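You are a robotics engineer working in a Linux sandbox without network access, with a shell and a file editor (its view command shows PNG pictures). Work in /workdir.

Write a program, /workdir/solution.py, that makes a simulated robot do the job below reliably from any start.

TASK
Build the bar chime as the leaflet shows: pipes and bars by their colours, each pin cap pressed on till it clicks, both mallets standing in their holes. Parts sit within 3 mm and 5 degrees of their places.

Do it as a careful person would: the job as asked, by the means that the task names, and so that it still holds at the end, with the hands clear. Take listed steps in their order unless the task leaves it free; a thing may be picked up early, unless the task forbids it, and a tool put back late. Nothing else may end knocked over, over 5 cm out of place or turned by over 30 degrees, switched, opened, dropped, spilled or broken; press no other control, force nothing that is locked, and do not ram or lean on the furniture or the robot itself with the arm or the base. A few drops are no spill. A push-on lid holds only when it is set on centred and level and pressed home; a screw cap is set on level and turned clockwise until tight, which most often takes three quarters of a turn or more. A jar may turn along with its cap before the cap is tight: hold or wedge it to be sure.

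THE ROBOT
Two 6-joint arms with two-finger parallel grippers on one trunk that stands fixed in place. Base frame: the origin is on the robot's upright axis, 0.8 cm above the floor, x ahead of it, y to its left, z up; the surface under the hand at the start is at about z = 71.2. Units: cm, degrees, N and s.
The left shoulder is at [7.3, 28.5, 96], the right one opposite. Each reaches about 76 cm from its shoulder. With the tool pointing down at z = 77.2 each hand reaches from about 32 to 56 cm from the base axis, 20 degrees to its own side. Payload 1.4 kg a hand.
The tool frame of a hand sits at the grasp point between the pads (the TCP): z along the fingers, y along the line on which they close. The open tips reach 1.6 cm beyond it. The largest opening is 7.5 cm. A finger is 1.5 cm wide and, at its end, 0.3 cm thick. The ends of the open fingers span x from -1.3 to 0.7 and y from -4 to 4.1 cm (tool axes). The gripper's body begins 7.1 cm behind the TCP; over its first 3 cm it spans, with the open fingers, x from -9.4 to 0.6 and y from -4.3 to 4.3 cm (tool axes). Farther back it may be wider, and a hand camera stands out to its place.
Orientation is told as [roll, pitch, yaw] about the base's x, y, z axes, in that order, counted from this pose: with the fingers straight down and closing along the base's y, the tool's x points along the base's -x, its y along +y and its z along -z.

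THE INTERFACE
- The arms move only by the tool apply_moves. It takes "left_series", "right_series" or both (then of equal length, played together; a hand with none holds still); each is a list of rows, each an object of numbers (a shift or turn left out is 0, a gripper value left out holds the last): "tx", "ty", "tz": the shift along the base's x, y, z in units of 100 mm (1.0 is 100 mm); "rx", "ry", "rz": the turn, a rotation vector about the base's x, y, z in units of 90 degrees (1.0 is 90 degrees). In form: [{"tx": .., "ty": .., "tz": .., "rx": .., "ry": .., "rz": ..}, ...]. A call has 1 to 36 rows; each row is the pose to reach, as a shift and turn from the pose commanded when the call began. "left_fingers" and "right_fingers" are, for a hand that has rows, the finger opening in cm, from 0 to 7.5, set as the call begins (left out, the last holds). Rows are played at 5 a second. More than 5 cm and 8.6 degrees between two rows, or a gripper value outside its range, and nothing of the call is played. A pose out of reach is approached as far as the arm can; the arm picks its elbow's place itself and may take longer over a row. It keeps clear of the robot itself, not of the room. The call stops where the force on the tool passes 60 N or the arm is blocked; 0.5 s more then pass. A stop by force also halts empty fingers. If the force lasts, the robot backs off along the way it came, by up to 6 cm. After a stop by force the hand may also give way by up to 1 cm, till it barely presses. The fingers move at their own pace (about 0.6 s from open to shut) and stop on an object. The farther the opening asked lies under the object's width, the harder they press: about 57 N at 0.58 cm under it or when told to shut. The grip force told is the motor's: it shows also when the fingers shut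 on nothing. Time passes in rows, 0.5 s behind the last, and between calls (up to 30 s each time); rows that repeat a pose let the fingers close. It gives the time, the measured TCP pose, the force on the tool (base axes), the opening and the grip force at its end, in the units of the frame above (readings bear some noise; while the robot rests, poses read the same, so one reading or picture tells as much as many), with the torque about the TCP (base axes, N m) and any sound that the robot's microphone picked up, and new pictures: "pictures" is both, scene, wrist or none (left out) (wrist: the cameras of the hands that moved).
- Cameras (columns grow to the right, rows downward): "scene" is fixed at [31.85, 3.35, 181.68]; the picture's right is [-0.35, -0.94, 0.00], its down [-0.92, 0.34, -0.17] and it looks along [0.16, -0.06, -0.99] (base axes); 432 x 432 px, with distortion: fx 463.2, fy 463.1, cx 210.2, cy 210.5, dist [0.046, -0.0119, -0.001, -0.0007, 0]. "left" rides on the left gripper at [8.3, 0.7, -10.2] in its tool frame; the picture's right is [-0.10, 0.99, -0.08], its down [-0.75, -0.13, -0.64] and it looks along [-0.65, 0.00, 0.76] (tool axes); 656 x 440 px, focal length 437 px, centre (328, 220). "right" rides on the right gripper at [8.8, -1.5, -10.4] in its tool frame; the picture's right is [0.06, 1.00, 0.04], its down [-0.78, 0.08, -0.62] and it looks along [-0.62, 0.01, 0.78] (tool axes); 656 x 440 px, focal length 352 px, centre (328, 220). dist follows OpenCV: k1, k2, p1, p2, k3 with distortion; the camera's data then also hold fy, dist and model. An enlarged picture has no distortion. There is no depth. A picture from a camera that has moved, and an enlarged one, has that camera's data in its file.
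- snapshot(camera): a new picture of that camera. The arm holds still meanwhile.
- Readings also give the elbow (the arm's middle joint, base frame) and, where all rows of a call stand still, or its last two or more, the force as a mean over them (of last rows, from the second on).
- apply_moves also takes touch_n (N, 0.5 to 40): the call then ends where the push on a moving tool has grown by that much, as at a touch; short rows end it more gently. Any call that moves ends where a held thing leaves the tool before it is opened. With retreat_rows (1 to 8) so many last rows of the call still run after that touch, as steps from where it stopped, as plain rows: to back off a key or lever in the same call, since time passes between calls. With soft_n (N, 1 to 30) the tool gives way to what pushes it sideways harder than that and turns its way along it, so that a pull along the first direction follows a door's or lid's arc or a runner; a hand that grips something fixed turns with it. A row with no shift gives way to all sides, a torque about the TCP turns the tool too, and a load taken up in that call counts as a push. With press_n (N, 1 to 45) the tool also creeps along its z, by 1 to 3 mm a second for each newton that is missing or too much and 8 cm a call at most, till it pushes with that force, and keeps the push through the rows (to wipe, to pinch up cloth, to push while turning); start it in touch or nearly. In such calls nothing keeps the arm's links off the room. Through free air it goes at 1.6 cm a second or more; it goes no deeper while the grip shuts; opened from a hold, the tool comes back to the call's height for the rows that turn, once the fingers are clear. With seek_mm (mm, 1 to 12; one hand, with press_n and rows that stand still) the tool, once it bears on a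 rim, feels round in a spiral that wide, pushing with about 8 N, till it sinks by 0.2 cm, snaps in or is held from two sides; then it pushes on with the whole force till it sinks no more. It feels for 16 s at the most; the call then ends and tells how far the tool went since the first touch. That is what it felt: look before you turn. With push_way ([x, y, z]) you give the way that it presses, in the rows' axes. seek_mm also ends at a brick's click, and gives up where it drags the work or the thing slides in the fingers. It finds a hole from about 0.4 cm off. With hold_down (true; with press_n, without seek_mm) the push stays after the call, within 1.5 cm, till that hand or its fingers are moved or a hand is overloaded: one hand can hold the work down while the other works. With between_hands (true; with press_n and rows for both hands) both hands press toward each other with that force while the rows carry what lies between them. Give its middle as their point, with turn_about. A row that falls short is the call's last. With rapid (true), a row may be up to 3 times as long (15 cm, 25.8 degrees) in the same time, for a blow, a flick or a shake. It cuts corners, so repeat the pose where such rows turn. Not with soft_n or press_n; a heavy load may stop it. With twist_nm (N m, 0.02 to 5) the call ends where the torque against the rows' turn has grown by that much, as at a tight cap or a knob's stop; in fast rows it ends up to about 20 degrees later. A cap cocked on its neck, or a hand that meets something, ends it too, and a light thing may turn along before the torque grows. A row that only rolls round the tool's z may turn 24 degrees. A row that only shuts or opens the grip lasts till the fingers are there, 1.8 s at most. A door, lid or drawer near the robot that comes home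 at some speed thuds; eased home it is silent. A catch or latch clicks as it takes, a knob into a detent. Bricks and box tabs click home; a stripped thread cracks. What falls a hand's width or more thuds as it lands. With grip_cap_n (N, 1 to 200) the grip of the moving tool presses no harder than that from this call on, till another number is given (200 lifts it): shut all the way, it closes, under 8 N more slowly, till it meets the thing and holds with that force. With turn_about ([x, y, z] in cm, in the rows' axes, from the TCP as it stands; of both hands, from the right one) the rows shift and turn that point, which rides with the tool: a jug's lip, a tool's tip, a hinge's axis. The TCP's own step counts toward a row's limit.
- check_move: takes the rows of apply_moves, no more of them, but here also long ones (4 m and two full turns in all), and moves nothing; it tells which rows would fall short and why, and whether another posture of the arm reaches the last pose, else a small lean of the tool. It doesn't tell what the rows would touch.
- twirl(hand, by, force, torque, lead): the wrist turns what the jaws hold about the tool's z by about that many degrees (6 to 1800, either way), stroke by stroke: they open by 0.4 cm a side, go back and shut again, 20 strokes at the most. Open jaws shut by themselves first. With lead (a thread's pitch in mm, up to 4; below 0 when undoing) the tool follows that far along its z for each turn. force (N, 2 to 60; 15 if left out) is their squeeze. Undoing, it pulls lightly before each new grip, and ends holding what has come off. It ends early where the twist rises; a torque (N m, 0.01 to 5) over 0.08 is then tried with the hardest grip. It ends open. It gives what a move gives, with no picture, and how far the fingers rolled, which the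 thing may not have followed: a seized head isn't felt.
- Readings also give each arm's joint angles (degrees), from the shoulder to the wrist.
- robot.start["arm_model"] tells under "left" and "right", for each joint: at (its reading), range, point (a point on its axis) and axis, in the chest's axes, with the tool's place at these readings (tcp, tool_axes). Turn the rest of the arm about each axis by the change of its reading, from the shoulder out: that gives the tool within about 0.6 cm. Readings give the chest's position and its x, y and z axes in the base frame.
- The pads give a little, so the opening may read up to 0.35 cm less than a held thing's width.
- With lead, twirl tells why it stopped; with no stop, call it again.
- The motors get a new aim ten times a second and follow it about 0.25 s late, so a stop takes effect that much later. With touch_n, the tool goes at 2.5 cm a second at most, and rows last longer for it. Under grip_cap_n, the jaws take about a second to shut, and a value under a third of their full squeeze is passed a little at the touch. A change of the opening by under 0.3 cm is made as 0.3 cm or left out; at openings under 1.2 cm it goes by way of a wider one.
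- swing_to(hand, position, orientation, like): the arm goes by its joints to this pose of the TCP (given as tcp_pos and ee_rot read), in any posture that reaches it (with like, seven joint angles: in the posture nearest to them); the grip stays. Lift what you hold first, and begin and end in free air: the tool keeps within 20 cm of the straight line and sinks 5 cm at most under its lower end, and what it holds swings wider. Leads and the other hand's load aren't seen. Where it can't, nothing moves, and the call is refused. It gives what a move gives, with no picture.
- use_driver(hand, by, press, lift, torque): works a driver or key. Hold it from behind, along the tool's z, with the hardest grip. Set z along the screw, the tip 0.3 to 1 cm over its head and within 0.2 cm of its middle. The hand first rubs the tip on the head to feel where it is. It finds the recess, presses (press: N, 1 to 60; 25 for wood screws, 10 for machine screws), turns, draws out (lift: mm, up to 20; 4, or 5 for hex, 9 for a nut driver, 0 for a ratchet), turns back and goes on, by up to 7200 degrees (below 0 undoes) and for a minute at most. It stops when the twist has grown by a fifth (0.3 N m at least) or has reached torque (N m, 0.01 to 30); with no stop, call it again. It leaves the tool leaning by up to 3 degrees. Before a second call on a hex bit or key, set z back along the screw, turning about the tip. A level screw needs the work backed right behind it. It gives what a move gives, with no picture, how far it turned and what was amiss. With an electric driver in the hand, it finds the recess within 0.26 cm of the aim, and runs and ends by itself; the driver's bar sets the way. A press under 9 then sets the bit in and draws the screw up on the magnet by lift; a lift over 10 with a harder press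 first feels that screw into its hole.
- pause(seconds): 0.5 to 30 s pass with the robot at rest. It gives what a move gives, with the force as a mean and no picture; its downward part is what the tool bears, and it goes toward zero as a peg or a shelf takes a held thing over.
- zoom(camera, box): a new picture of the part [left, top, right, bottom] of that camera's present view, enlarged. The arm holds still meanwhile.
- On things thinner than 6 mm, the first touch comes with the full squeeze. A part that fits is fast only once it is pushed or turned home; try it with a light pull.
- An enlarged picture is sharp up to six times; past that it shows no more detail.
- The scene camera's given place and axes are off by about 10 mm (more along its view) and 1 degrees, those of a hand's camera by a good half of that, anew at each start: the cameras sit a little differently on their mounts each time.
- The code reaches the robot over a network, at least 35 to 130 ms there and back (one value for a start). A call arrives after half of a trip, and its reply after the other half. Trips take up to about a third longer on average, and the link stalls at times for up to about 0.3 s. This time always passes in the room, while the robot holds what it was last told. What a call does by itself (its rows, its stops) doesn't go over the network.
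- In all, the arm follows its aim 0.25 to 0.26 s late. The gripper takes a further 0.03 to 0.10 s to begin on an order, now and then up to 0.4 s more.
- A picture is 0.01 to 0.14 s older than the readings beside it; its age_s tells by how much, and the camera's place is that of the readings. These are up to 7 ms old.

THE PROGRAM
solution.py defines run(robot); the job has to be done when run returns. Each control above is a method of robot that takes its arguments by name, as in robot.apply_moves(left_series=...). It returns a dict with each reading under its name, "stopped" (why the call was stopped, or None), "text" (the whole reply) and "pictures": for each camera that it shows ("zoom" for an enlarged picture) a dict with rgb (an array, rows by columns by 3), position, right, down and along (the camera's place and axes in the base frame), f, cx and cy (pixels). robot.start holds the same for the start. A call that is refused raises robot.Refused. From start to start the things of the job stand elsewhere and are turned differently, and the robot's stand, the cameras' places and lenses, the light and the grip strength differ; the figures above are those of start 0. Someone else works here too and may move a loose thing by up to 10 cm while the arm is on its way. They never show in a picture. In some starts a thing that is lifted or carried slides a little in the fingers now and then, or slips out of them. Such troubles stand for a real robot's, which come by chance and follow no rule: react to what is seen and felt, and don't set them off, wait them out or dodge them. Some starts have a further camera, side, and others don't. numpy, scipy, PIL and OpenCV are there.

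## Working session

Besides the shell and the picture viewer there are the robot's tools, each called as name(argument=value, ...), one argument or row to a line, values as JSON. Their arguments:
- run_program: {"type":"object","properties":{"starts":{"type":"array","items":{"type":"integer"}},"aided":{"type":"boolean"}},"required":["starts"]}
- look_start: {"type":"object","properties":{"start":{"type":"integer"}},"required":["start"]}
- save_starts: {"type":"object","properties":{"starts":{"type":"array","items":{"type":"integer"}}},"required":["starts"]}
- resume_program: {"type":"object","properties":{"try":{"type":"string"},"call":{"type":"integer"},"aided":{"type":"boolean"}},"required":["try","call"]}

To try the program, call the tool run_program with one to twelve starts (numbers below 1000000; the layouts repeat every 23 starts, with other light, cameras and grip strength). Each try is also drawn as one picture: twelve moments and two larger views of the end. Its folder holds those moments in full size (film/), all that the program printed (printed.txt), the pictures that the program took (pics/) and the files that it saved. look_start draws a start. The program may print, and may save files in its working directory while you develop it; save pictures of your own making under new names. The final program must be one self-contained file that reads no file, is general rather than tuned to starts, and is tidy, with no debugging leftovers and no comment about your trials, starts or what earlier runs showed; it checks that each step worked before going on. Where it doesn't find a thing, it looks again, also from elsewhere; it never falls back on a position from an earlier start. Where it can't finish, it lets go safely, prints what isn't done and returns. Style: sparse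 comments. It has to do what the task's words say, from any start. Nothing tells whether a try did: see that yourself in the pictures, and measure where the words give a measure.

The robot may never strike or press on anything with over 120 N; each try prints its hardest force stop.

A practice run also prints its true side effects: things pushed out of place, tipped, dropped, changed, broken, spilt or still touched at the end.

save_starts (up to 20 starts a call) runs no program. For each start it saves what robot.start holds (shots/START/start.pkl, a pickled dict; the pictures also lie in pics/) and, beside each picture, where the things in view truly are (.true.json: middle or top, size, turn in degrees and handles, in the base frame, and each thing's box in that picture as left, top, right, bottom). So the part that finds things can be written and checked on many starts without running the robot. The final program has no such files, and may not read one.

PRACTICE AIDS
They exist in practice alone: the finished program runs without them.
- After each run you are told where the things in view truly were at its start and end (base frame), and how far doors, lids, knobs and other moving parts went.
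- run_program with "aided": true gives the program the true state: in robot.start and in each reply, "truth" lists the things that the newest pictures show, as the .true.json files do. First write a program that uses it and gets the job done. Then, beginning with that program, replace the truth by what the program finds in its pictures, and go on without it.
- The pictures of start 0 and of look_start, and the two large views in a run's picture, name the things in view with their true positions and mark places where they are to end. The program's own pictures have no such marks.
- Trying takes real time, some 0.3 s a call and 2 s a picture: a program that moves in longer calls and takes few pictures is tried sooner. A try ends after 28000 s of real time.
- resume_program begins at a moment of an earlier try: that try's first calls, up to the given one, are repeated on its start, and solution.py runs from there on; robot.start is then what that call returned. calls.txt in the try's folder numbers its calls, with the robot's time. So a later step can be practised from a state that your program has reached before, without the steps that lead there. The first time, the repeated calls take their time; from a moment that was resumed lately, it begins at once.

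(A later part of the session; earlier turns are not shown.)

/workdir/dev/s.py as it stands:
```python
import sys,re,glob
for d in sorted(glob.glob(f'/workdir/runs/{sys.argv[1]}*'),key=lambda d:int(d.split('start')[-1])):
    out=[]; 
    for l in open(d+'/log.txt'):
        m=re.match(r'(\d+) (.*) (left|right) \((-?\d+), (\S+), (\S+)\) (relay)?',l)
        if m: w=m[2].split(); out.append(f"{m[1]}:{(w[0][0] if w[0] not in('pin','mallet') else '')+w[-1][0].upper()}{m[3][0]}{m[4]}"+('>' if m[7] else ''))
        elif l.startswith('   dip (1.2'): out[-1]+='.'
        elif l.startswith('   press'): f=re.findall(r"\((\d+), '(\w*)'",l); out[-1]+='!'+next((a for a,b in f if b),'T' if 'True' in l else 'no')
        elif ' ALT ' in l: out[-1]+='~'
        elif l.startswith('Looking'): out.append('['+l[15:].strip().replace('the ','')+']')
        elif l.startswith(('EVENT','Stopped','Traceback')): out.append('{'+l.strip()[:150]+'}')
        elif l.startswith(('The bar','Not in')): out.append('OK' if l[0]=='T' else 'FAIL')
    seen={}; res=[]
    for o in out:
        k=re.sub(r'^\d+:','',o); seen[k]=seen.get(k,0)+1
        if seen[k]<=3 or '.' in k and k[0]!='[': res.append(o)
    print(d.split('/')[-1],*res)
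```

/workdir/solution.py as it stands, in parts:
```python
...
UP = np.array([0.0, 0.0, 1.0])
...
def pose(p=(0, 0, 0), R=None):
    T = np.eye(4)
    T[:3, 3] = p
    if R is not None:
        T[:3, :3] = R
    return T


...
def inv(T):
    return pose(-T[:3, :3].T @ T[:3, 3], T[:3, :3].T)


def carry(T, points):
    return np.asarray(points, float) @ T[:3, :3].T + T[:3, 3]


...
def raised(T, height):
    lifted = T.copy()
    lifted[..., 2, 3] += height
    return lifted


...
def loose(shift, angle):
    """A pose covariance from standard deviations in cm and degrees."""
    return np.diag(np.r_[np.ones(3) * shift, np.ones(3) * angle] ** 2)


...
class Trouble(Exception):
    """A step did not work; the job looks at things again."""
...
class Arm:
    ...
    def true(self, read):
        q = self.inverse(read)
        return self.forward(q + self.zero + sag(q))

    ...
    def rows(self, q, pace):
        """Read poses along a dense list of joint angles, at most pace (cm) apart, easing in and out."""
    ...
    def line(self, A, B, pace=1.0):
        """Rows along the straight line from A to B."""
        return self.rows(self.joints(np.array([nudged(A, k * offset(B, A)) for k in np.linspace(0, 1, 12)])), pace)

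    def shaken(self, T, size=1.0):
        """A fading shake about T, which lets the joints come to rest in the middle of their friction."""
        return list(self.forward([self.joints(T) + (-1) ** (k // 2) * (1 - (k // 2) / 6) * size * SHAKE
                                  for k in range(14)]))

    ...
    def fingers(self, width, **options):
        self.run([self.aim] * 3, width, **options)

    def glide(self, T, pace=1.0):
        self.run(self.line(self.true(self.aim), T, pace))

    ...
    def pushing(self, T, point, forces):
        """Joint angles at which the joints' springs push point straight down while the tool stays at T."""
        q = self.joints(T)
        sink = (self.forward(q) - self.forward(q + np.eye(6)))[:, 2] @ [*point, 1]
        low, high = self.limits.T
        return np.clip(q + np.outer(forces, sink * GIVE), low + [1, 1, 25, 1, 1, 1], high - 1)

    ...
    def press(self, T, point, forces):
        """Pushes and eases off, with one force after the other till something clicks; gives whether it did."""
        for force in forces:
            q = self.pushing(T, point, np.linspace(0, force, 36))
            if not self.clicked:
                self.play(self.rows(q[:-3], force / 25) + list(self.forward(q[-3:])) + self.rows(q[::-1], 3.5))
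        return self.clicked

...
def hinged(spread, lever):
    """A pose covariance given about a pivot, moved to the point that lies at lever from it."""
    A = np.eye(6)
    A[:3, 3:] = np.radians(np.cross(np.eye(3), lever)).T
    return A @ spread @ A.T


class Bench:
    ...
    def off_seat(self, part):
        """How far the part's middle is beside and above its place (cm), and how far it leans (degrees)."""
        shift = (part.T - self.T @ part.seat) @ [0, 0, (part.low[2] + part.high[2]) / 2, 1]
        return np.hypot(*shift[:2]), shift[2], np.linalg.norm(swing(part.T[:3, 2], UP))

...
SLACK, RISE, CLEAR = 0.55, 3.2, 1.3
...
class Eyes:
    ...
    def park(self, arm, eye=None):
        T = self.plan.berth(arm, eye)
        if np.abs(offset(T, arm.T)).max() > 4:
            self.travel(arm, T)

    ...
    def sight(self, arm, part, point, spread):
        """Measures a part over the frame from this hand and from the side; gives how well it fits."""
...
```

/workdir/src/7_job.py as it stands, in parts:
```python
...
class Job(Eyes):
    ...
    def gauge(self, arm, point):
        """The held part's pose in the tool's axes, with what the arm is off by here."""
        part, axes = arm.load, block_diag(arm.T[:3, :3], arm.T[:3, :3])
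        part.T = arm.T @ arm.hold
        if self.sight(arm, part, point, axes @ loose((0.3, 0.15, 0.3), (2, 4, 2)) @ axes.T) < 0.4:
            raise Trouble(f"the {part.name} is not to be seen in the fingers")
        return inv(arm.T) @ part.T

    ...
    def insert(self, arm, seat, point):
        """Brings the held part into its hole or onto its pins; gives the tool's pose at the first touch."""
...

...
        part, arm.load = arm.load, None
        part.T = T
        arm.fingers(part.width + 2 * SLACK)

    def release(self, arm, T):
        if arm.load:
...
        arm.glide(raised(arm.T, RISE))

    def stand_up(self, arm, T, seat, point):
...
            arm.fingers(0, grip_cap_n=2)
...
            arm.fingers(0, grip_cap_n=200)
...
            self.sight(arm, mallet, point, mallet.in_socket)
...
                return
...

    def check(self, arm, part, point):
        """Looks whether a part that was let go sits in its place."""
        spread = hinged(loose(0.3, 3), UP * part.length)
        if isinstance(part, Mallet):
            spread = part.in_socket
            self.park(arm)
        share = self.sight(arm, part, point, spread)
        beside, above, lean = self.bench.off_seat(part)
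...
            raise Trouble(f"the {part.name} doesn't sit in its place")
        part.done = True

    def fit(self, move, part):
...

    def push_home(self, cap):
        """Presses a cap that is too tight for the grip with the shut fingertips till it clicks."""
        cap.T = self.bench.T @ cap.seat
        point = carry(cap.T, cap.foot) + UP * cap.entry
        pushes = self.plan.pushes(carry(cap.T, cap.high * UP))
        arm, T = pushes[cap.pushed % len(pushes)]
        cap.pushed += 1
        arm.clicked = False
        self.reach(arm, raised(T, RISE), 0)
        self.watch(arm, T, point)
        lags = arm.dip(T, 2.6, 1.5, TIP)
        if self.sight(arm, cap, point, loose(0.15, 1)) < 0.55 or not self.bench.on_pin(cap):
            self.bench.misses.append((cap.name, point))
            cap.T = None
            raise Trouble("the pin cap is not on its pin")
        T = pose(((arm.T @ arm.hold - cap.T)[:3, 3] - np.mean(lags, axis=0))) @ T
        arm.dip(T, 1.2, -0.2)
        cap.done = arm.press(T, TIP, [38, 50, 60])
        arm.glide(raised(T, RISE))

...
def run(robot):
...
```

```bash
cd /workdir && cat dev/ed.py && python - <<'EOF'
import re
p='/workdir/src/7_job.py'; s=open(p).read()
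a=s.index('    def release(self, arm, T):'); b=s.index('    def push_home(self, cap):')
new='''    def let_go(self, arm, T):
        """Opens the fingers round the load, which then rests at T."""
        part, arm.load = arm.load, None
        part.T = T
        arm.fingers(part.width + 2 * SLACK)

    def release(self, arm, T):
        if arm.load:
            self.let_go(arm, T)
        arm.glide(raised(arm.T, RISE))

    def stand_up(self, arm, T, seat, point):
        """Lets a mallet go so that it stays upright in its loose hole, and rights it if it tips."""
        mallet, head = arm.load, self.gauge(arm, point)[:3, 3]
        T = pose((seat[:3, 3] - carry(T, head)) * [1, 1, 0]) @ T
        for allowed in (0.2, 0.2, 0.2, 0.25, 0.25, 0.27, np.inf):
            arm.load = mallet
            arm.fingers(0, grip_cap_n=2)
            arm.run(arm.line(arm.true(arm.aim), T, 0.4) + arm.shaken(T, 0.5))
            arm.fingers(0, grip_cap_n=200)
            arm.run(arm.rows(arm.pushing(T, head, np.linspace(0, 1, 12)), 0.3))
            arm.run([arm.aim] * 11, mallet.width + 0.2)
            self.let_go(arm, seat)
            self.sight(arm, mallet, point, mallet.in_socket)
            if self.bench.off_seat(mallet)[0] < allowed:
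                return
            arm.glide(pose((mallet.T - seat)[:3, 3] * [1, 1, 0]) @ T, 0.4)

    def check(self, arm, part, point):
        """Looks whether a part that was let go sits in its place."""
        spread = hinged(loose(0.3, 3), UP * part.length)
        if isinstance(part, Mallet):
            spread = part.in_socket
            self.park(arm)
        share = self.sight(arm, part, point, spread)
        beside, above, lean = self.bench.off_seat(part)
        if share < 0.4 or max(beside, above) > 0.27 + 0.05 * max(len(self.plan.failed) - 3, 0) or lean > 4:
            raise Trouble(f"the {part.name} doesn't sit in its place")
        part.done = True

    def fit(self, move, part):
        """Puts the held part in its place."""
        arm, seat = move.arm, raised(move.place @ inv(move.grip), -part.drop)
        point = carry(seat, part.foot) + UP * part.entry
        arm.clicked = False
        home = raised(self.insert(arm, seat, point), part.drop - part.entry)
        arm.glide(home, 0.5)
        if isinstance(part, Cap):
            part.done = arm.press(home, arm.hold[:3, 3], [24])
        if isinstance(part, Mallet):
            self.stand_up(arm, home, seat, point)
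        self.release(arm, seat)
        if not isinstance(part, Cap):
            self.check(arm, part, point)

'''
open(p,'w').write(s[:a]+new+s[b:])
EOF
cp -r src dev/src_032; ./build.sh dev/hook.py dev/full.py; python -c "import ast;ast.parse(open('/workdir/solution.py').read())"; cat dev/hook.py dev/full.py
```

```text
def sub(f,a,b,n=1):
    f='/workdir/'+f; s=open(f).read(); assert s.count(a)>=1,(f,a); open(f,'w').write(s.replace(a,b,n))
def between(f,a,b,new):
    f='/workdir/'+f; s=open(f).read(); i=s.index(a); j=s.index(b,i+1) if b else len(s); open(f,'w').write(s[:i]+new+s[j:])


# ---- dev hooks
import pickle as _pk, time as _time, traceback as _tb
np.set_printoptions(precision=2,suppress=True,linewidth=200)
_print=print; LIMIT=1150
def print(*a,**k):
    with open('log.txt','a') as f: _print(*a,file=f,**k)
    if str(a[0]).startswith(('Not in','The bar','Stopped','calls','Traceback')): _print(*a)
_refine=refine; _ES=[]
def refine(u,*a):
    r=_refine(u,*a); _ES.append((u[0].T,r[0],[x.T for x in u],u)); del _ES[:-4]; return r
class Rec:
    """Records replies (without pixels) for offline replay."""
    def __init__(s,robot): s.first=0; s.r=robot; s.start=robot.start; s.Refused=robot.Refused; s.log=[]; s.keep('start',{},robot.start); s.t0=_time.time()
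    def keep(s,name,kw,r):
        s.log.append((name,{k:v for k,v in kw.items() if 'series' not in k},{**r,'pictures':{c:{k:v for k,v in p.items() if k!='rgb'} for c,p in r.get('pictures',{}).items()}}))
    def __getattr__(s,name):
        def f(**kw):
            if len(s.log)>LIMIT: raise RuntimeError('dev call limit')
            r=getattr(s.r,name)(**kw); s.keep(name,kw,r)
            if 'leant' in r.get('text','') or r.get('stopped') or r.get('heard') not in (None,'snap'): print('EVENT',now(),extra(r))
            return r
        return f
    def save(s): _pk.dump(s.log,open('rec.pkl','wb'))
_run=run
def run(robot):
    global REC
    REC=Rec(robot)
    if 'arm_model' in robot.start: _pk.dump(dict(robot.start),open('start.pkl','wb'))
    try: main(REC)
    except Exception: print(_tb.format_exc())
    REC.save(); print('calls',len(REC.log),'real',round(_time.time()-REC.t0),'cpu',round(_time.process_time()),'MB',__import__('resource').getrusage(0).ru_maxrss//1000)

def state(J):
    return dict(call=len(REC.log)-1+getattr(REC,'first',0),F=J.bench.T,s=J.bench.s,scene=J.scene,tints=getattr(J,'tints',None),
        parts=[(p.T,p.done,p.seat) for p in J.bench.parts],
        arms=[(a.zero,a.mount,a.aim,a.hold,a.load and J.bench.parts.index(a.load)) for a in J.arms])
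def keep(J,name,**more):
    S=state(J); S.update(more); _pk.dump(S,open(f'st_{name}.pkl','wb')); print('kept',name,'call',S['call'])
def restore(robot,d,name):
    S=_pk.load(open(f'{d}/st_{name}.pkl','rb')); now=robot.start; robot.first=S['call']
    robot.start=_pk.load(open(sorted(__import__('glob').glob(f"/workdir/runs/*_start{d.split('start')[-1]}/start.pkl")or[f"/workdir/shots/{d.split('start')[-1]}/start.pkl"])[0],'rb'))
    J=Job(robot); J.set_bench(S['F'],S['s']); J.scene=S['scene']; J.bench.unseen=[]
    if S.get('tints'): J.tints=S['tints']
    for p,v in zip(J.bench.parts,S['parts']): p.T,p.done,p.seat=v
    if 'left_tcp_pos' not in now: now=robot.pause(seconds=0.5)
    for a,v in zip(J.arms,S['arms']):
        a.zero,a.mount,a.aim,a.hold,k=v; a.load=None if k is None else J.bench.parts[k]; a.note(now)
    return J,S
def extra(r): return [l for l in r['text'].split('\n') if not l.startswith(('left_','right_','chest','time_s')) and 'joints allow' not in l]
def overlay(name,Es):
    views=list(dict.fromkeys(E.view for E in Es)); ims=[]
    for v in views:
        im=np.clip(v.rgb,0,255).astype(np.uint8).copy()
        for E in Es:
            if E.view is v:
                ok=(E.weight>.25)&(np.abs(E.errors())<1.5)
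                for p,o in zip(E.pixels(),ok): cv2.circle(im,tuple(int(x) for x in np.round(p*16)),9,(0,255,255) if o else (255,0,255),-1,cv2.LINE_AA,4)
        ims.append(cv2.resize(im,(int(im.shape[1]*440/im.shape[0]),440)))
    cv2.imwrite(name+'.jpg',np.hstack(ims)[...,::-1])

def now(): return len(REC.log)-1+REC.first
def wrap(cls,name):
    def deco(f):
        old=getattr(cls,name); setattr(cls,name,lambda *a,**k:f(old,*a,**k))
    return deco
@wrap(Job,'sight')
def _(old,J,arm,part,point,spread):
    h=arm.hold; r=old(J,arm,part,point,spread); k=[i for i,e in enumerate(_ES) if e[0] is part.T][0]; _,J.Es,Ts,U=_ES[k]; [x.put(T) for x,T in zip(U,Ts)]; alt='ALT' if k and _ES[k-1][3][0].things[0] is part else ''; overlay(f'o{now():03d}',J.Es); f=(0,0,-part.length)
    print('   sight',now(),alt,[round(E.support(),2) for E in J.Es],'foot',carry(part.T,f)-point,'lean',np.degrees(part.T[:2,2]).round(1),'dhold',offset(arm.hold,h).round(1) if arm.load else '','lag',carry(arm.T@arm.hold,f)-carry(arm.true(arm.aim)@arm.hold,f))
    return r
@wrap(Job,'pick')
def _(old,J,move,part):
    k=int(np.abs(part.grips-move.grip).sum((1,2)).argmin()); T0=part.T
    print(now(),part.name,move.arm.side,list(itertools.product(part.tilts,part.shifts,part.bites))[k],'relay' if move.target is not None else '',move.arm.reply['time_s'])
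    _pk.dump(state(J),open(f'st_{now()}.pkl','wb')); r=old(J,move,part)
    if move.arm.load: print('   moved',(part.T-T0)[:3,3],'width',round(move.arm.width-part.width,2),'hold',offset(move.arm.hold,inv(move.grip)))
    return r
@wrap(Arm,'dip')
def _(old,a,*k):
    r=old(a,*k); print('   dip',k[1:3],*r); return r
@wrap(Job,'survey')
def _(old,J):
    old(J); B=J.bench
    print('SURVEY',now(),'; '.join(p.name[:3]+p.name.split()[-1][0]+(' ?' if p.T is None else ' %.0f,%.0f,%.1f'%tuple(carry(inv(B.T),p.T[:3,3]))+('' if p.T[2,2]>.995 else '^%.0f'%np.degrees(np.arccos(p.T[2,2])))) for p in B.parts if not p.done))
    keep(J,str(now()))
@wrap(Job,'locate')
def _(old,J,arm,part):
    _pk.dump(dict(state(J),arm=J.arms.index(arm),part=J.bench.parts.index(part),reads=[(a.read,a.width) for a in J.arms],k=len(REC.log)),open(f'lo_{now()}.pkl','wb'))
    return old(J,arm,part)
@wrap(Job,'sight')
def _(old,J,arm,part,point,spread):
    _pk.dump(dict(state(J),arm=J.arms.index(arm),part=J.bench.parts.index(part),reads=[(a.read,a.width) for a in J.arms],k=len(REC.log),args=(point,spread),watching=J.watching),open(f'si_{now()}.pkl','wb'))
    return old(J,arm,part,point,spread)
@wrap(Arm,'press')
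def _(old,a,T,p,F):
    k=len(REC.log)
    try: return old(a,T,p,F)
    finally: print('   press',a.side[0],round(np.degrees(np.arccos(-T[2,2]))),[(f,l[2].get('heard') or '',l[2]['stopped'] or '') for f,l in zip(F*3,REC.log[k:])],a.clicked)
@wrap(Job,'advance')
def _(old,J):
    REC.save(); return old(J)
def main(robot):
    _run(robot)
```

run_program(
  starts=[29,31,33,34,47,49],
)

```text
start 29: the program ran to its end; ended at 1376 s after 751 calls; force stops 0; side effects: none; picture: runs/032_start29/film.png
truly, at the start (base frame, cm): red collared pipe middle [44.2, 4.8, 78.1], turned 146.0 degrees; red tone bar middle [22.4, 42.9, 75.7], turned -57.0 degrees; orange collared pipe middle [54.5, -10.2, 77.7], turned -59.0 degrees; orange tone bar middle [16.2, 52.4, 75.7], turned -57.0 degrees; yellow collared pipe middle [51.3, 8.8, 77.3], turned -8.0 degrees; yellow tone bar middle [25.5, 38.2, 75.7], turned -57.0 degrees; green collared pipe middle [57.6, -2.8, 76.8], turned 152.0 degrees; green tone bar middle [19.3, 47.7, 75.7], turned -57.0 degrees; blue collared pipe middle [63.2, -7.6, 76.5], turned -30.0 degrees; blue tone bar middle [36.3, 19.2, 75.7], turned -140.0 degrees; purple collared pipe middle [49.2, -2.2, 76.1], turned 115.0 degrees; purple tone bar middle [29.5, 19.3, 75.7], turned -152.0 degrees; chime mallet middle [60.7, 7.6, 83.1], turned -57.0 degrees; chime mallet middle [65.6, 0.1, 83.1], turned -57.0 degrees; pin cap middle [33.6, 1.4, 73.7], turned 154.0 degrees; pin cap middle [37.2, -1.5, 73.7], turned -53.0 degrees
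truly, at the end (base frame, cm): red collared pipe middle [42.4, 37.2, 79.8], turned -163.0 degrees; red tone bar middle [42.5, 37.2, 84.3], turned -57.0 degrees; orange collared pipe middle [44.6, 33.7, 80.2], turned -36.0 degrees; orange tone bar middle [44.6, 33.7, 84.3], turned -57.0 degrees; yellow collared pipe middle [47.0, 30.3, 80.6], turned 44.0 degrees; yellow tone bar middle [46.9, 30.2, 84.3], turned -57.0 degrees; green collared pipe middle [49.2, 26.8, 81.1], turned 156.0 degrees; green tone bar middle [49.3, 26.7, 84.3], turned -57.0 degrees; blue collared pipe middle [51.6, 23.3, 81.4], turned 4.0 degrees; blue tone bar middle [51.5, 23.2, 84.3], turned -57.0 degrees; purple collared pipe middle [53.8, 19.7, 81.7], turned 135.0 degrees; purple tone bar middle [53.9, 19.7, 84.3], turned -57.0 degrees; chime mallet middle [44.7, 42.8, 88.2], turned -12.0 degrees; chime mallet middle [59.8, 19.7, 88.2], turned -44.0 degrees; pin cap middle [37.9, 34.3, 85.4], turned -155.0 degrees; pin cap middle [40.4, 31.0, 85.4], turned 88.0 degrees
The bar chime is built.
calls 752 real 1729 cpu 141 MB 362

start 31: the program ran to its end; ended at 1286 s after 652 calls; force stops 0; side effects: none; picture: runs/032_start31/film.png
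truly, at the start (base frame, cm): red collared pipe middle [49.1, -14.0, 76.3], turned -3.0 degrees; red tone bar middle [39.3, 32.4, 73.9], turned -86.0 degrees; orange collared pipe middle [49.9, -31.2, 75.8], turned 51.0 degrees; orange tone bar middle [38.6, 43.9, 73.9], turned -86.0 degrees; yellow collared pipe middle [43.5, -19.9, 75.4], turned 29.0 degrees; yellow tone bar middle [39.7, 26.6, 73.9], turned -86.0 degrees; green collared pipe middle [46.5, -24.5, 74.9], turned 117.0 degrees; green tone bar middle [39.0, 38.1, 73.9], turned -86.0 degrees; blue collared pipe middle [40.3, -17.1, 74.6], turned 85.0 degrees; blue tone bar middle [36.0, 5.1, 73.9], turned -173.0 degrees; purple collared pipe middle [43.4, -27.6, 74.2], turned -175.0 degrees; purple tone bar middle [40.2, 5.2, 73.9], turned -171.0 degrees; chime mallet middle [55.6, -18.2, 81.4], turned -86.0 degrees; chime mallet middle [56.2, -27.1, 81.4], turned -86.0 degrees; pin cap middle [30.6, -1.6, 71.7], turned -83.0 degrees; pin cap middle [34.6, -7.9, 73.2], turned -176.0 degrees
truly, at the end (base frame, cm): red collared pipe middle [54.3, 17.3, 78.0], turned 32.0 degrees; red tone bar middle [54.2, 17.4, 82.6], turned -86.0 degrees; orange collared pipe middle [54.5, 13.0, 78.4], turned 88.0 degrees; orange tone bar middle [54.5, 13.0, 82.6], turned -86.0 degrees; yellow collared pipe middle [54.8, 8.8, 78.8], turned 19.0 degrees; yellow tone bar middle [54.8, 8.8, 82.6], turned -86.0 degrees; green collared pipe middle [55.2, 4.6, 79.3], turned 151.0 degrees; green tone bar middle [55.0, 4.4, 82.6], turned -86.0 degrees; blue collared pipe middle [55.4, 0.3, 79.6], turned 104.0 degrees; blue tone bar middle [55.3, 0.3, 82.6], turned 94.0 degrees; purple collared pipe middle [55.6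, -4.0, 80.0], turned -126.0 degrees; purple tone bar middle [55.6, -3.9, 82.6], turned 94.0 degrees; chime mallet middle [59.0, 21.2, 86.6], turned -58.0 degrees; chime mallet middle [60.9, -7.2, 86.6], turned -70.0 degrees; pin cap middle [48.8, 16.9, 83.8], turned 94.0 degrees; pin cap middle [49.4, 12.7, 83.8], turned -140.0 degrees
The bar chime is built.
calls 653 real 1729 cpu 121 MB 282

start 33: the program ran to its end; ended at 1519 s after 915 calls; force stops 0; side effects: none; picture: runs/032_start33/film.png
truly, at the start (base frame, cm): red collared pipe middle [48.6, -7.2, 77.0], turned 79.0 degrees; red tone bar middle [36.5, 38.7, 74.6], turned -85.0 degrees; orange collared pipe middle [45.4, -19.2, 76.5], turned 68.0 degrees; orange tone bar middle [35.5, 50.0, 74.6], turned -85.0 degrees; yellow collared pipe middle [39.2, -20.7, 76.1], turned -27.0 degrees; yellow tone bar middle [37.0, 33.1, 74.6], turned -85.0 degrees; green collared pipe middle [51.0, -22.9, 75.6], turned 102.0 degrees; green tone bar middle [36.0, 44.4, 74.6], turned -85.0 degrees; blue collared pipe middle [39.9, -15.3, 75.3], turned -92.0 degrees; blue tone bar middle [32.1, 9.1, 74.6], turned 13.0 degrees; purple collared pipe middle [37.0, -12.5, 75.0], turned 48.0 degrees; purple tone bar middle [38.3, 12.5, 74.6], turned 5.0 degrees; chime mallet middle [53.7, -10.6, 82.0], turned -85.0 degrees; chime mallet middle [54.5, -19.4, 82.0], turned -85.0 degrees; pin cap middle [27.5, 0.8, 72.5], turned 72.0 degrees; pin cap middle [27.5, -6.5, 72.5], turned 28.0 degrees
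truly, at the end (base frame, cm): red collared pipe middle [51.5, 24.2, 78.6], turned 113.0 degrees; red tone bar middle [51.5, 24.3, 83.2], turned -85.0 degrees; orange collared pipe middle [51.9, 20.0, 79.1], turned 73.0 degrees; orange tone bar middle [51.8, 20.0, 83.2], turned -85.0 degrees; yellow tone bar middle [52.2, 15.9, 83.2], turned -85.0 degrees; green tone bar middle [52.5, 11.7, 83.2], turned -85.0 degrees; blue collared pipe middle [53.0, 7.5, 80.2], turned -74.0 degrees; blue tone bar middle [53.0, 7.5, 83.2], turned 95.0 degrees; purple tone bar middle [53.3, 3.4, 83.2], turned -85.0 degrees; chime mallet middle [53.7, -10.6, 82.0], turned -85.0 degrees; chime mallet middle [54.5, -19.4, 82.0], turned -85.0 degrees; pin cap middle [46.1, 23.7, 84.3], turned 153.0 degrees; pin cap middle [46.8, 19.6, 84.3], turned 70.0 degrees; pin cap middle [47.5, 15.4, 84.3], turned 73.0 degrees; pin cap middle [48.2, 11.3, 84.3], turned 109.0 degrees; pin cap middle [31.3, -23.1, 72.5], turned 80.0 degrees
Stopped: the pin cap can't be fitted.
Not in place: pin cap, mallet, mallet.
calls 916 real 1896 cpu 269 MB 368

start 34: the program ran to its end; ended at 1352 s after 660 calls; force stops 0; side effects: none; picture: runs/032_start34/film.png
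truly, at the start (base frame, cm): red collared pipe middle [54.8, -7.4, 76.1], turned -67.0 degrees; red tone bar middle [27.4, 32.6, 73.8], turned -59.0 degrees; orange collared pipe middle [61.0, -12.4, 75.7], turned -17.0 degrees; orange tone bar middle [21.9, 41.9, 73.8], turned -59.0 degrees; yellow collared pipe middle [58.6, -18.5, 75.3], turned -115.0 degrees; yellow tone bar middle [30.2, 28.0, 73.8], turned -59.0 degrees; green collared pipe middle [47.7, -8.1, 74.9], turned 60.0 degrees; green tone bar middle [24.7, 37.3, 73.8], turned -59.0 degrees; blue collared pipe middle [54.3, -14.2, 74.6], turned 122.0 degrees; blue tone bar middle [38.3, 10.9, 73.8], turned -158.0 degrees; purple collared pipe middle [63.5, -15.7, 74.2], turned -102.0 degrees; purple tone bar middle [35.5, 5.6, 73.8], turned -158.0 degrees; chime mallet middle [62.6, -2.8, 80.9], turned -59.0 degrees; chime mallet middle [66.8, -10.0, 80.9], turned -59.0 degrees; pin cap middle [37.5, -10.4, 71.9], turned -145.0 degrees; pin cap middle [43.7, -11.4, 73.2], turned -177.0 degrees
truly, at the end (base frame, cm): red collared pipe middle [46.3, 26.4, 77.7], turned -23.0 degrees; red tone bar middle [46.4, 26.4, 82.0], turned -59.0 degrees; orange collared pipe middle [48.3, 22.9, 78.1], turned -16.0 degrees; orange tone bar middle [48.4, 22.9, 82.0], turned -59.0 degrees; yellow collared pipe middle [50.5, 19.5, 78.5], turned -86.0 degrees; yellow tone bar middle [50.4, 19.5, 82.0], turned -59.0 degrees; green collared pipe middle [52.5, 16.1, 79.0], turned 76.0 degrees; green tone bar middle [52.4, 16.0, 82.0], turned -59.0 degrees; blue collared pipe middle [54.5, 12.6, 79.2], turned 153.0 degrees; blue tone bar middle [54.5, 12.6, 82.0], turned -59.0 degrees; purple collared pipe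 middle [56.6, 9.1, 79.6], turned -71.0 degrees; purple tone bar middle [56.6, 9.2, 82.0], turned -59.0 degrees; chime mallet middle [48.8, 31.6, 85.8], turned -29.0 degrees; chime mallet middle [62.2, 8.7, 85.8], turned -44.0 degrees; pin cap middle [41.9, 23.7, 83.1], turned -118.0 degrees; pin cap middle [44.2, 20.4, 83.1], turned -131.0 degrees
The bar chime is built.
calls 661 real 1705 cpu 124 MB 279

start 47: the program ran to its end; ended at 1372 s after 835 calls; force stops 0; side effects: none; picture: runs/032_start47/film.png
truly, at the start (base frame, cm): red collared pipe middle [61.2, 11.1, 76.3], turned 75.0 degrees; red tone bar middle [23.1, 36.2, 73.9], turned -45.0 degrees; orange collared pipe middle [72.6, -3.2, 75.8], turned 21.0 degrees; orange tone bar middle [15.0, 44.3, 73.9], turned -45.0 degrees; yellow collared pipe middle [54.1, 7.1, 75.4], turned -7.0 degrees; yellow tone bar middle [27.1, 32.1, 73.9], turned -45.0 degrees; green collared pipe middle [60.9, -4.5, 74.9], turned 75.0 degrees; green tone bar middle [19.0, 40.2, 73.9], turned -45.0 degrees; blue collared pipe middle [65.5, -4.1, 74.7], turned -65.0 degrees; blue tone bar middle [42.0, 15.7, 73.9], turned -135.0 degrees; purple collared pipe middle [62.7, 4.2, 74.3], turned -60.0 degrees; purple tone bar middle [37.8, 12.6, 73.9], turned -139.0 degrees; chime mallet middle [68.1, 9.0, 81.4], turned -45.0 degrees; chime mallet middle [74.4, 2.4, 81.4], turned -45.0 degrees; pin cap middle [42.0, 0.9, 71.8], turned 29.0 degrees; pin cap middle [47.1, 3.1, 73.2], turned 104.0 degrees
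truly, at the end (base frame, cm): red collared pipe middle [43.9, 34.7, 78.0], turned 120.0 degrees; red tone bar middle [44.1, 34.7, 82.5], turned -45.0 degrees; orange collared pipe middle [47.0, 31.7, 78.4], turned -8.0 degrees; orange tone bar middle [15.0, 44.3, 73.9], turned -45.0 degrees; yellow collared pipe middle [49.9, 28.7, 78.8], turned 23.0 degrees; yellow tone bar middle [27.1, 32.1, 73.9], turned -45.0 degrees; green collared pipe middle [52.9, 25.6, 79.3], turned 73.0 degrees; green tone bar middle [19.0, 40.2, 73.9], turned -45.0 degrees; blue collared pipe middle [56.0, 22.6, 79.6], turned -112.0 degrees; blue tone bar middle [42.0, 15.7, 73.9], turned -135.0 degrees; purple collared pipe middle [58.9, 19.6, 80.0], turned -74.0 degrees; purple tone bar middle [37.8, 12.6, 73.9], turned -139.0 degrees; chime mallet middle [68.2, 9.0, 81.4], turned -45.0 degrees; chime mallet middle [74.4, 2.5, 81.4], turned -45.0 degrees; pin cap middle [42.0, 0.9, 71.8], turned 29.0 degrees; pin cap middle [47.1, 3.1, 73.2], turned 104.0 degrees
Stopped: the orange bar can't be fitted.
Not in place: orange bar, yellow bar, green bar, blue bar, purple bar, pin cap, pin cap, pin cap, pin cap, pin cap, pin cap, mallet, mallet.
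calls 836 real 1463 cpu 242 MB 293

start 49: the program ran to its end; ended at 1177 s after 630 calls; force stops 0; side effects: none; picture: runs/032_start49/film.png
truly, at the start (base frame, cm): red collared pipe middle [47.5, -22.8, 76.2], turned 5.0 degrees; red tone bar middle [40.6, 38.3, 73.9], turned -86.0 degrees; orange collared pipe middle [52.1, -18.2, 75.8], turned -79.0 degrees; orange tone bar middle [39.9, 49.2, 73.9], turned -86.0 degrees; yellow collared pipe middle [48.6, -5.8, 75.4], turned 173.0 degrees; yellow tone bar middle [40.9, 32.9, 73.9], turned -86.0 degrees; green collared pipe middle [43.5, -11.0, 74.9], turned 53.0 degrees; green tone bar middle [40.2, 43.7, 73.9], turned -86.0 degrees; blue collared pipe middle [43.3, -21.7, 74.7], turned -120.0 degrees; blue tone bar middle [35.0, 10.2, 73.7], turned -158.0 degrees; purple collared pipe middle [41.1, -6.5, 74.3], turned 119.0 degrees; purple tone bar middle [41.1, 15.4, 73.9], turned -158.0 degrees; chime mallet middle [55.9, -9.3, 81.0], turned -86.0 degrees; chime mallet middle [56.4, -17.4, 81.0], turned -86.0 degrees; pin cap middle [34.1, 2.6, 73.3], turned -18.0 degrees; pin cap middle [33.2, -9.5, 72.0], turned 139.0 degrees
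truly, at the end (base frame, cm): red collared pipe middle [54.6, 24.1, 77.8], turned 40.0 degrees; red tone bar middle [54.5, 24.2, 82.1], turned -86.0 degrees; orange collared pipe middle [54.8, 20.1, 78.2], turned -105.0 degrees; orange tone bar middle [54.7, 20.2, 82.1], turned -86.0 degrees; yellow collared pipe middle [55.1, 16.1, 78.6], turned 162.0 degrees; yellow tone bar middle [55.0, 16.2, 82.1], turned -86.0 degrees; green collared pipe middle [55.3, 12.1, 79.1], turned 42.0 degrees; green tone bar middle [55.3, 12.1, 82.1], turned -86.0 degrees; blue collared pipe middle [55.6, 8.1, 79.3], turned -116.0 degrees; blue tone bar middle [55.5, 8.1, 82.1], turned -86.0 degrees; purple collared pipe middle [55.9, 4.1, 79.7], turned 108.0 degrees; purple tone bar middle [55.8, 4.0, 82.1], turned -86.0 degrees; chime mallet middle [59.2, 27.7, 85.9], turned -40.0 degrees; chime mallet middle [60.9, 1.1, 85.9], turned -70.0 degrees; pin cap middle [49.4, 23.8, 83.2], turned -30.0 degrees; pin cap middle [50.0, 19.8, 83.2], turned 127.0 degrees
The bar chime is built.
calls 631 real 1572 cpu 122 MB 332
```

```bash
cd /workdir; python dev/s.py 032 | cut -c1-2500
```

```text
032_start29 63:rPl0. 85:oPl39. 107:yPl10. 129:gPl32. 151:bPl52. 173:pPl18. 211:rBl0 [red bar is not where it was.] 228:rBl0 [red bar is not where it was.] [red bar is not to be found.] 287:rBl-12. 311:oBl10. 333:yBl0. 357:gBl0. 381:bBl10. 403:pBl18. 441:Cl0.!no.!38 472:Cl0.!no.!38 503:Cl10.!no.!38 534:Cl25.!no.!38 566:Cl32.!no.!38 597:Cr45.!no.!38 645:Ml40.~~ 712:Ml50.~ OK
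032_start31 58:rPl39. 80:oPr52. 103:yPl39. 126:gPr39. 149:bPl32. 172:pPr32. 206:rBl18. 228:oBl18. 250:yBl18. 272:gBl25. 294:bBr32. 317:pBr32. 350:Cl10 353:Cl90> 365:Cl45.!no.!38 396:Cl10.!no.!38 427:Cl32.!no.!50 460:Cr32.!no.!38 493:Cr25.!24 515:Cr25.!24 547:Ml60. 614:Mr50~. OK
032_start33 63:rPl32. 85:oPl45. 107:yPl39. 130:gPr45. 156:bPl25. 179:pPl25. 216:rBl10. 238:oBl10. 260:yBl10 {EVENT 267 ['stopped in row 6 (left hand): the held thing left the tool; the commanded pose is now the measured one']} [left arm: stopped in row 6 (left hand): held thing left tool; commanded pose is now measured one.] 284:yBl10. 306:gBl18. 328:bBl18. 350:pBr32.. 396:Cl0.!no.!38 427:Cl0 431:Cr70.!no.!38 465:Cl0.!no.!38 497:Cl18.!no.!38 [no grip reaches pin cap.] 544:Cr32.!24 [no grip reaches pin cap.] [no grip reaches pin cap.] [pin cap is not to be found.] [pin cap is not to be found.] {Stopped: the pin cap can't be fitted.} FAIL
032_start34 57:rPl39. 79:oPl60. 101:yPr52. 124:gPl25. 147:bPr45. 170:pPr45. 202:rBl0. 226:oBl-12> 240:oBl0. 262:yBl10. 284:gBl-12> 298:gBl0. 320:bBl25. 343:pBl32. 376:Cl10.!no.!38 407:Cl25.!no.!38 438:Cr45.!no.!38 475:Cr39.!no.!50 509:Cr39.!no.!38 542:Cr39.!no.!38 585:Ml50. 622:Mr60.~ OK
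032_start47 58:rPl32. 80:oPr60> [orange pipe is not where it was.] 94:oPr60> [orange pipe is not where it was.] 113:oPl70 117:oPl70. 139:yPl18. 161:gPl45. 183:bPl52. 205:pPl39. 239:rBl-12. [orange bar is not to be found.] [orange bar is not to be found.] [orange bar is not to be found.] {Stopped: the orange bar can't be fitted.} FAIL
032_start49 62:rPl52. 84:oPl52. 107:yPl25. 129:gPl25. 152:bPl45. 174:pPl32. 211:rBl10. 233:oBl18. 255:yBl18. 277:gBl18. 299:bBl25. 321:pBl32. 359:Cl0.!24 380:Cl18.!24 402:Cl10.!24 424:Cl18.!24 446:Cl39.!24 468:Cr32.!24 505:Ml50. 562:Mr60... OK
```

```bash
cd /workdir && grep -n -A200 "orange bar" runs/032_start47/log.txt | grep -v "kept" | cut -c1-260 | head -70
```

```text
70:Looking again: the orange bar is not to be found.
71:Looking again: the orange bar is not to be found.
72:Looking again: the orange bar is not to be found.
73:Looking again: the orange bar is not to be found.
74:Looking again: the orange bar is not to be found.
75:Looking again: the orange bar is not to be found.
76:Looking again: the orange bar is not to be found.
77:Looking again: the orange bar is not to be found.
78:Looking again: the orange bar is not to be found.
79:Looking again: the orange bar is not to be found.
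80:Looking again: the orange bar is not to be found.
81:Looking again: the orange bar is not to be found.
82:Looking again: the orange bar is not to be found.
83:Looking again: the orange bar is not to be found.
84:Looking again: the orange bar is not to be found.
85:Stopped: the orange bar can't be fitted.
86:Not in place: orange bar, yellow bar, green bar, blue bar, purple bar, pin cap, pin cap, pin cap, pin cap, pin cap, pin cap, mallet, mallet.
87-calls 836 real 1463 cpu 242 MB 293
```

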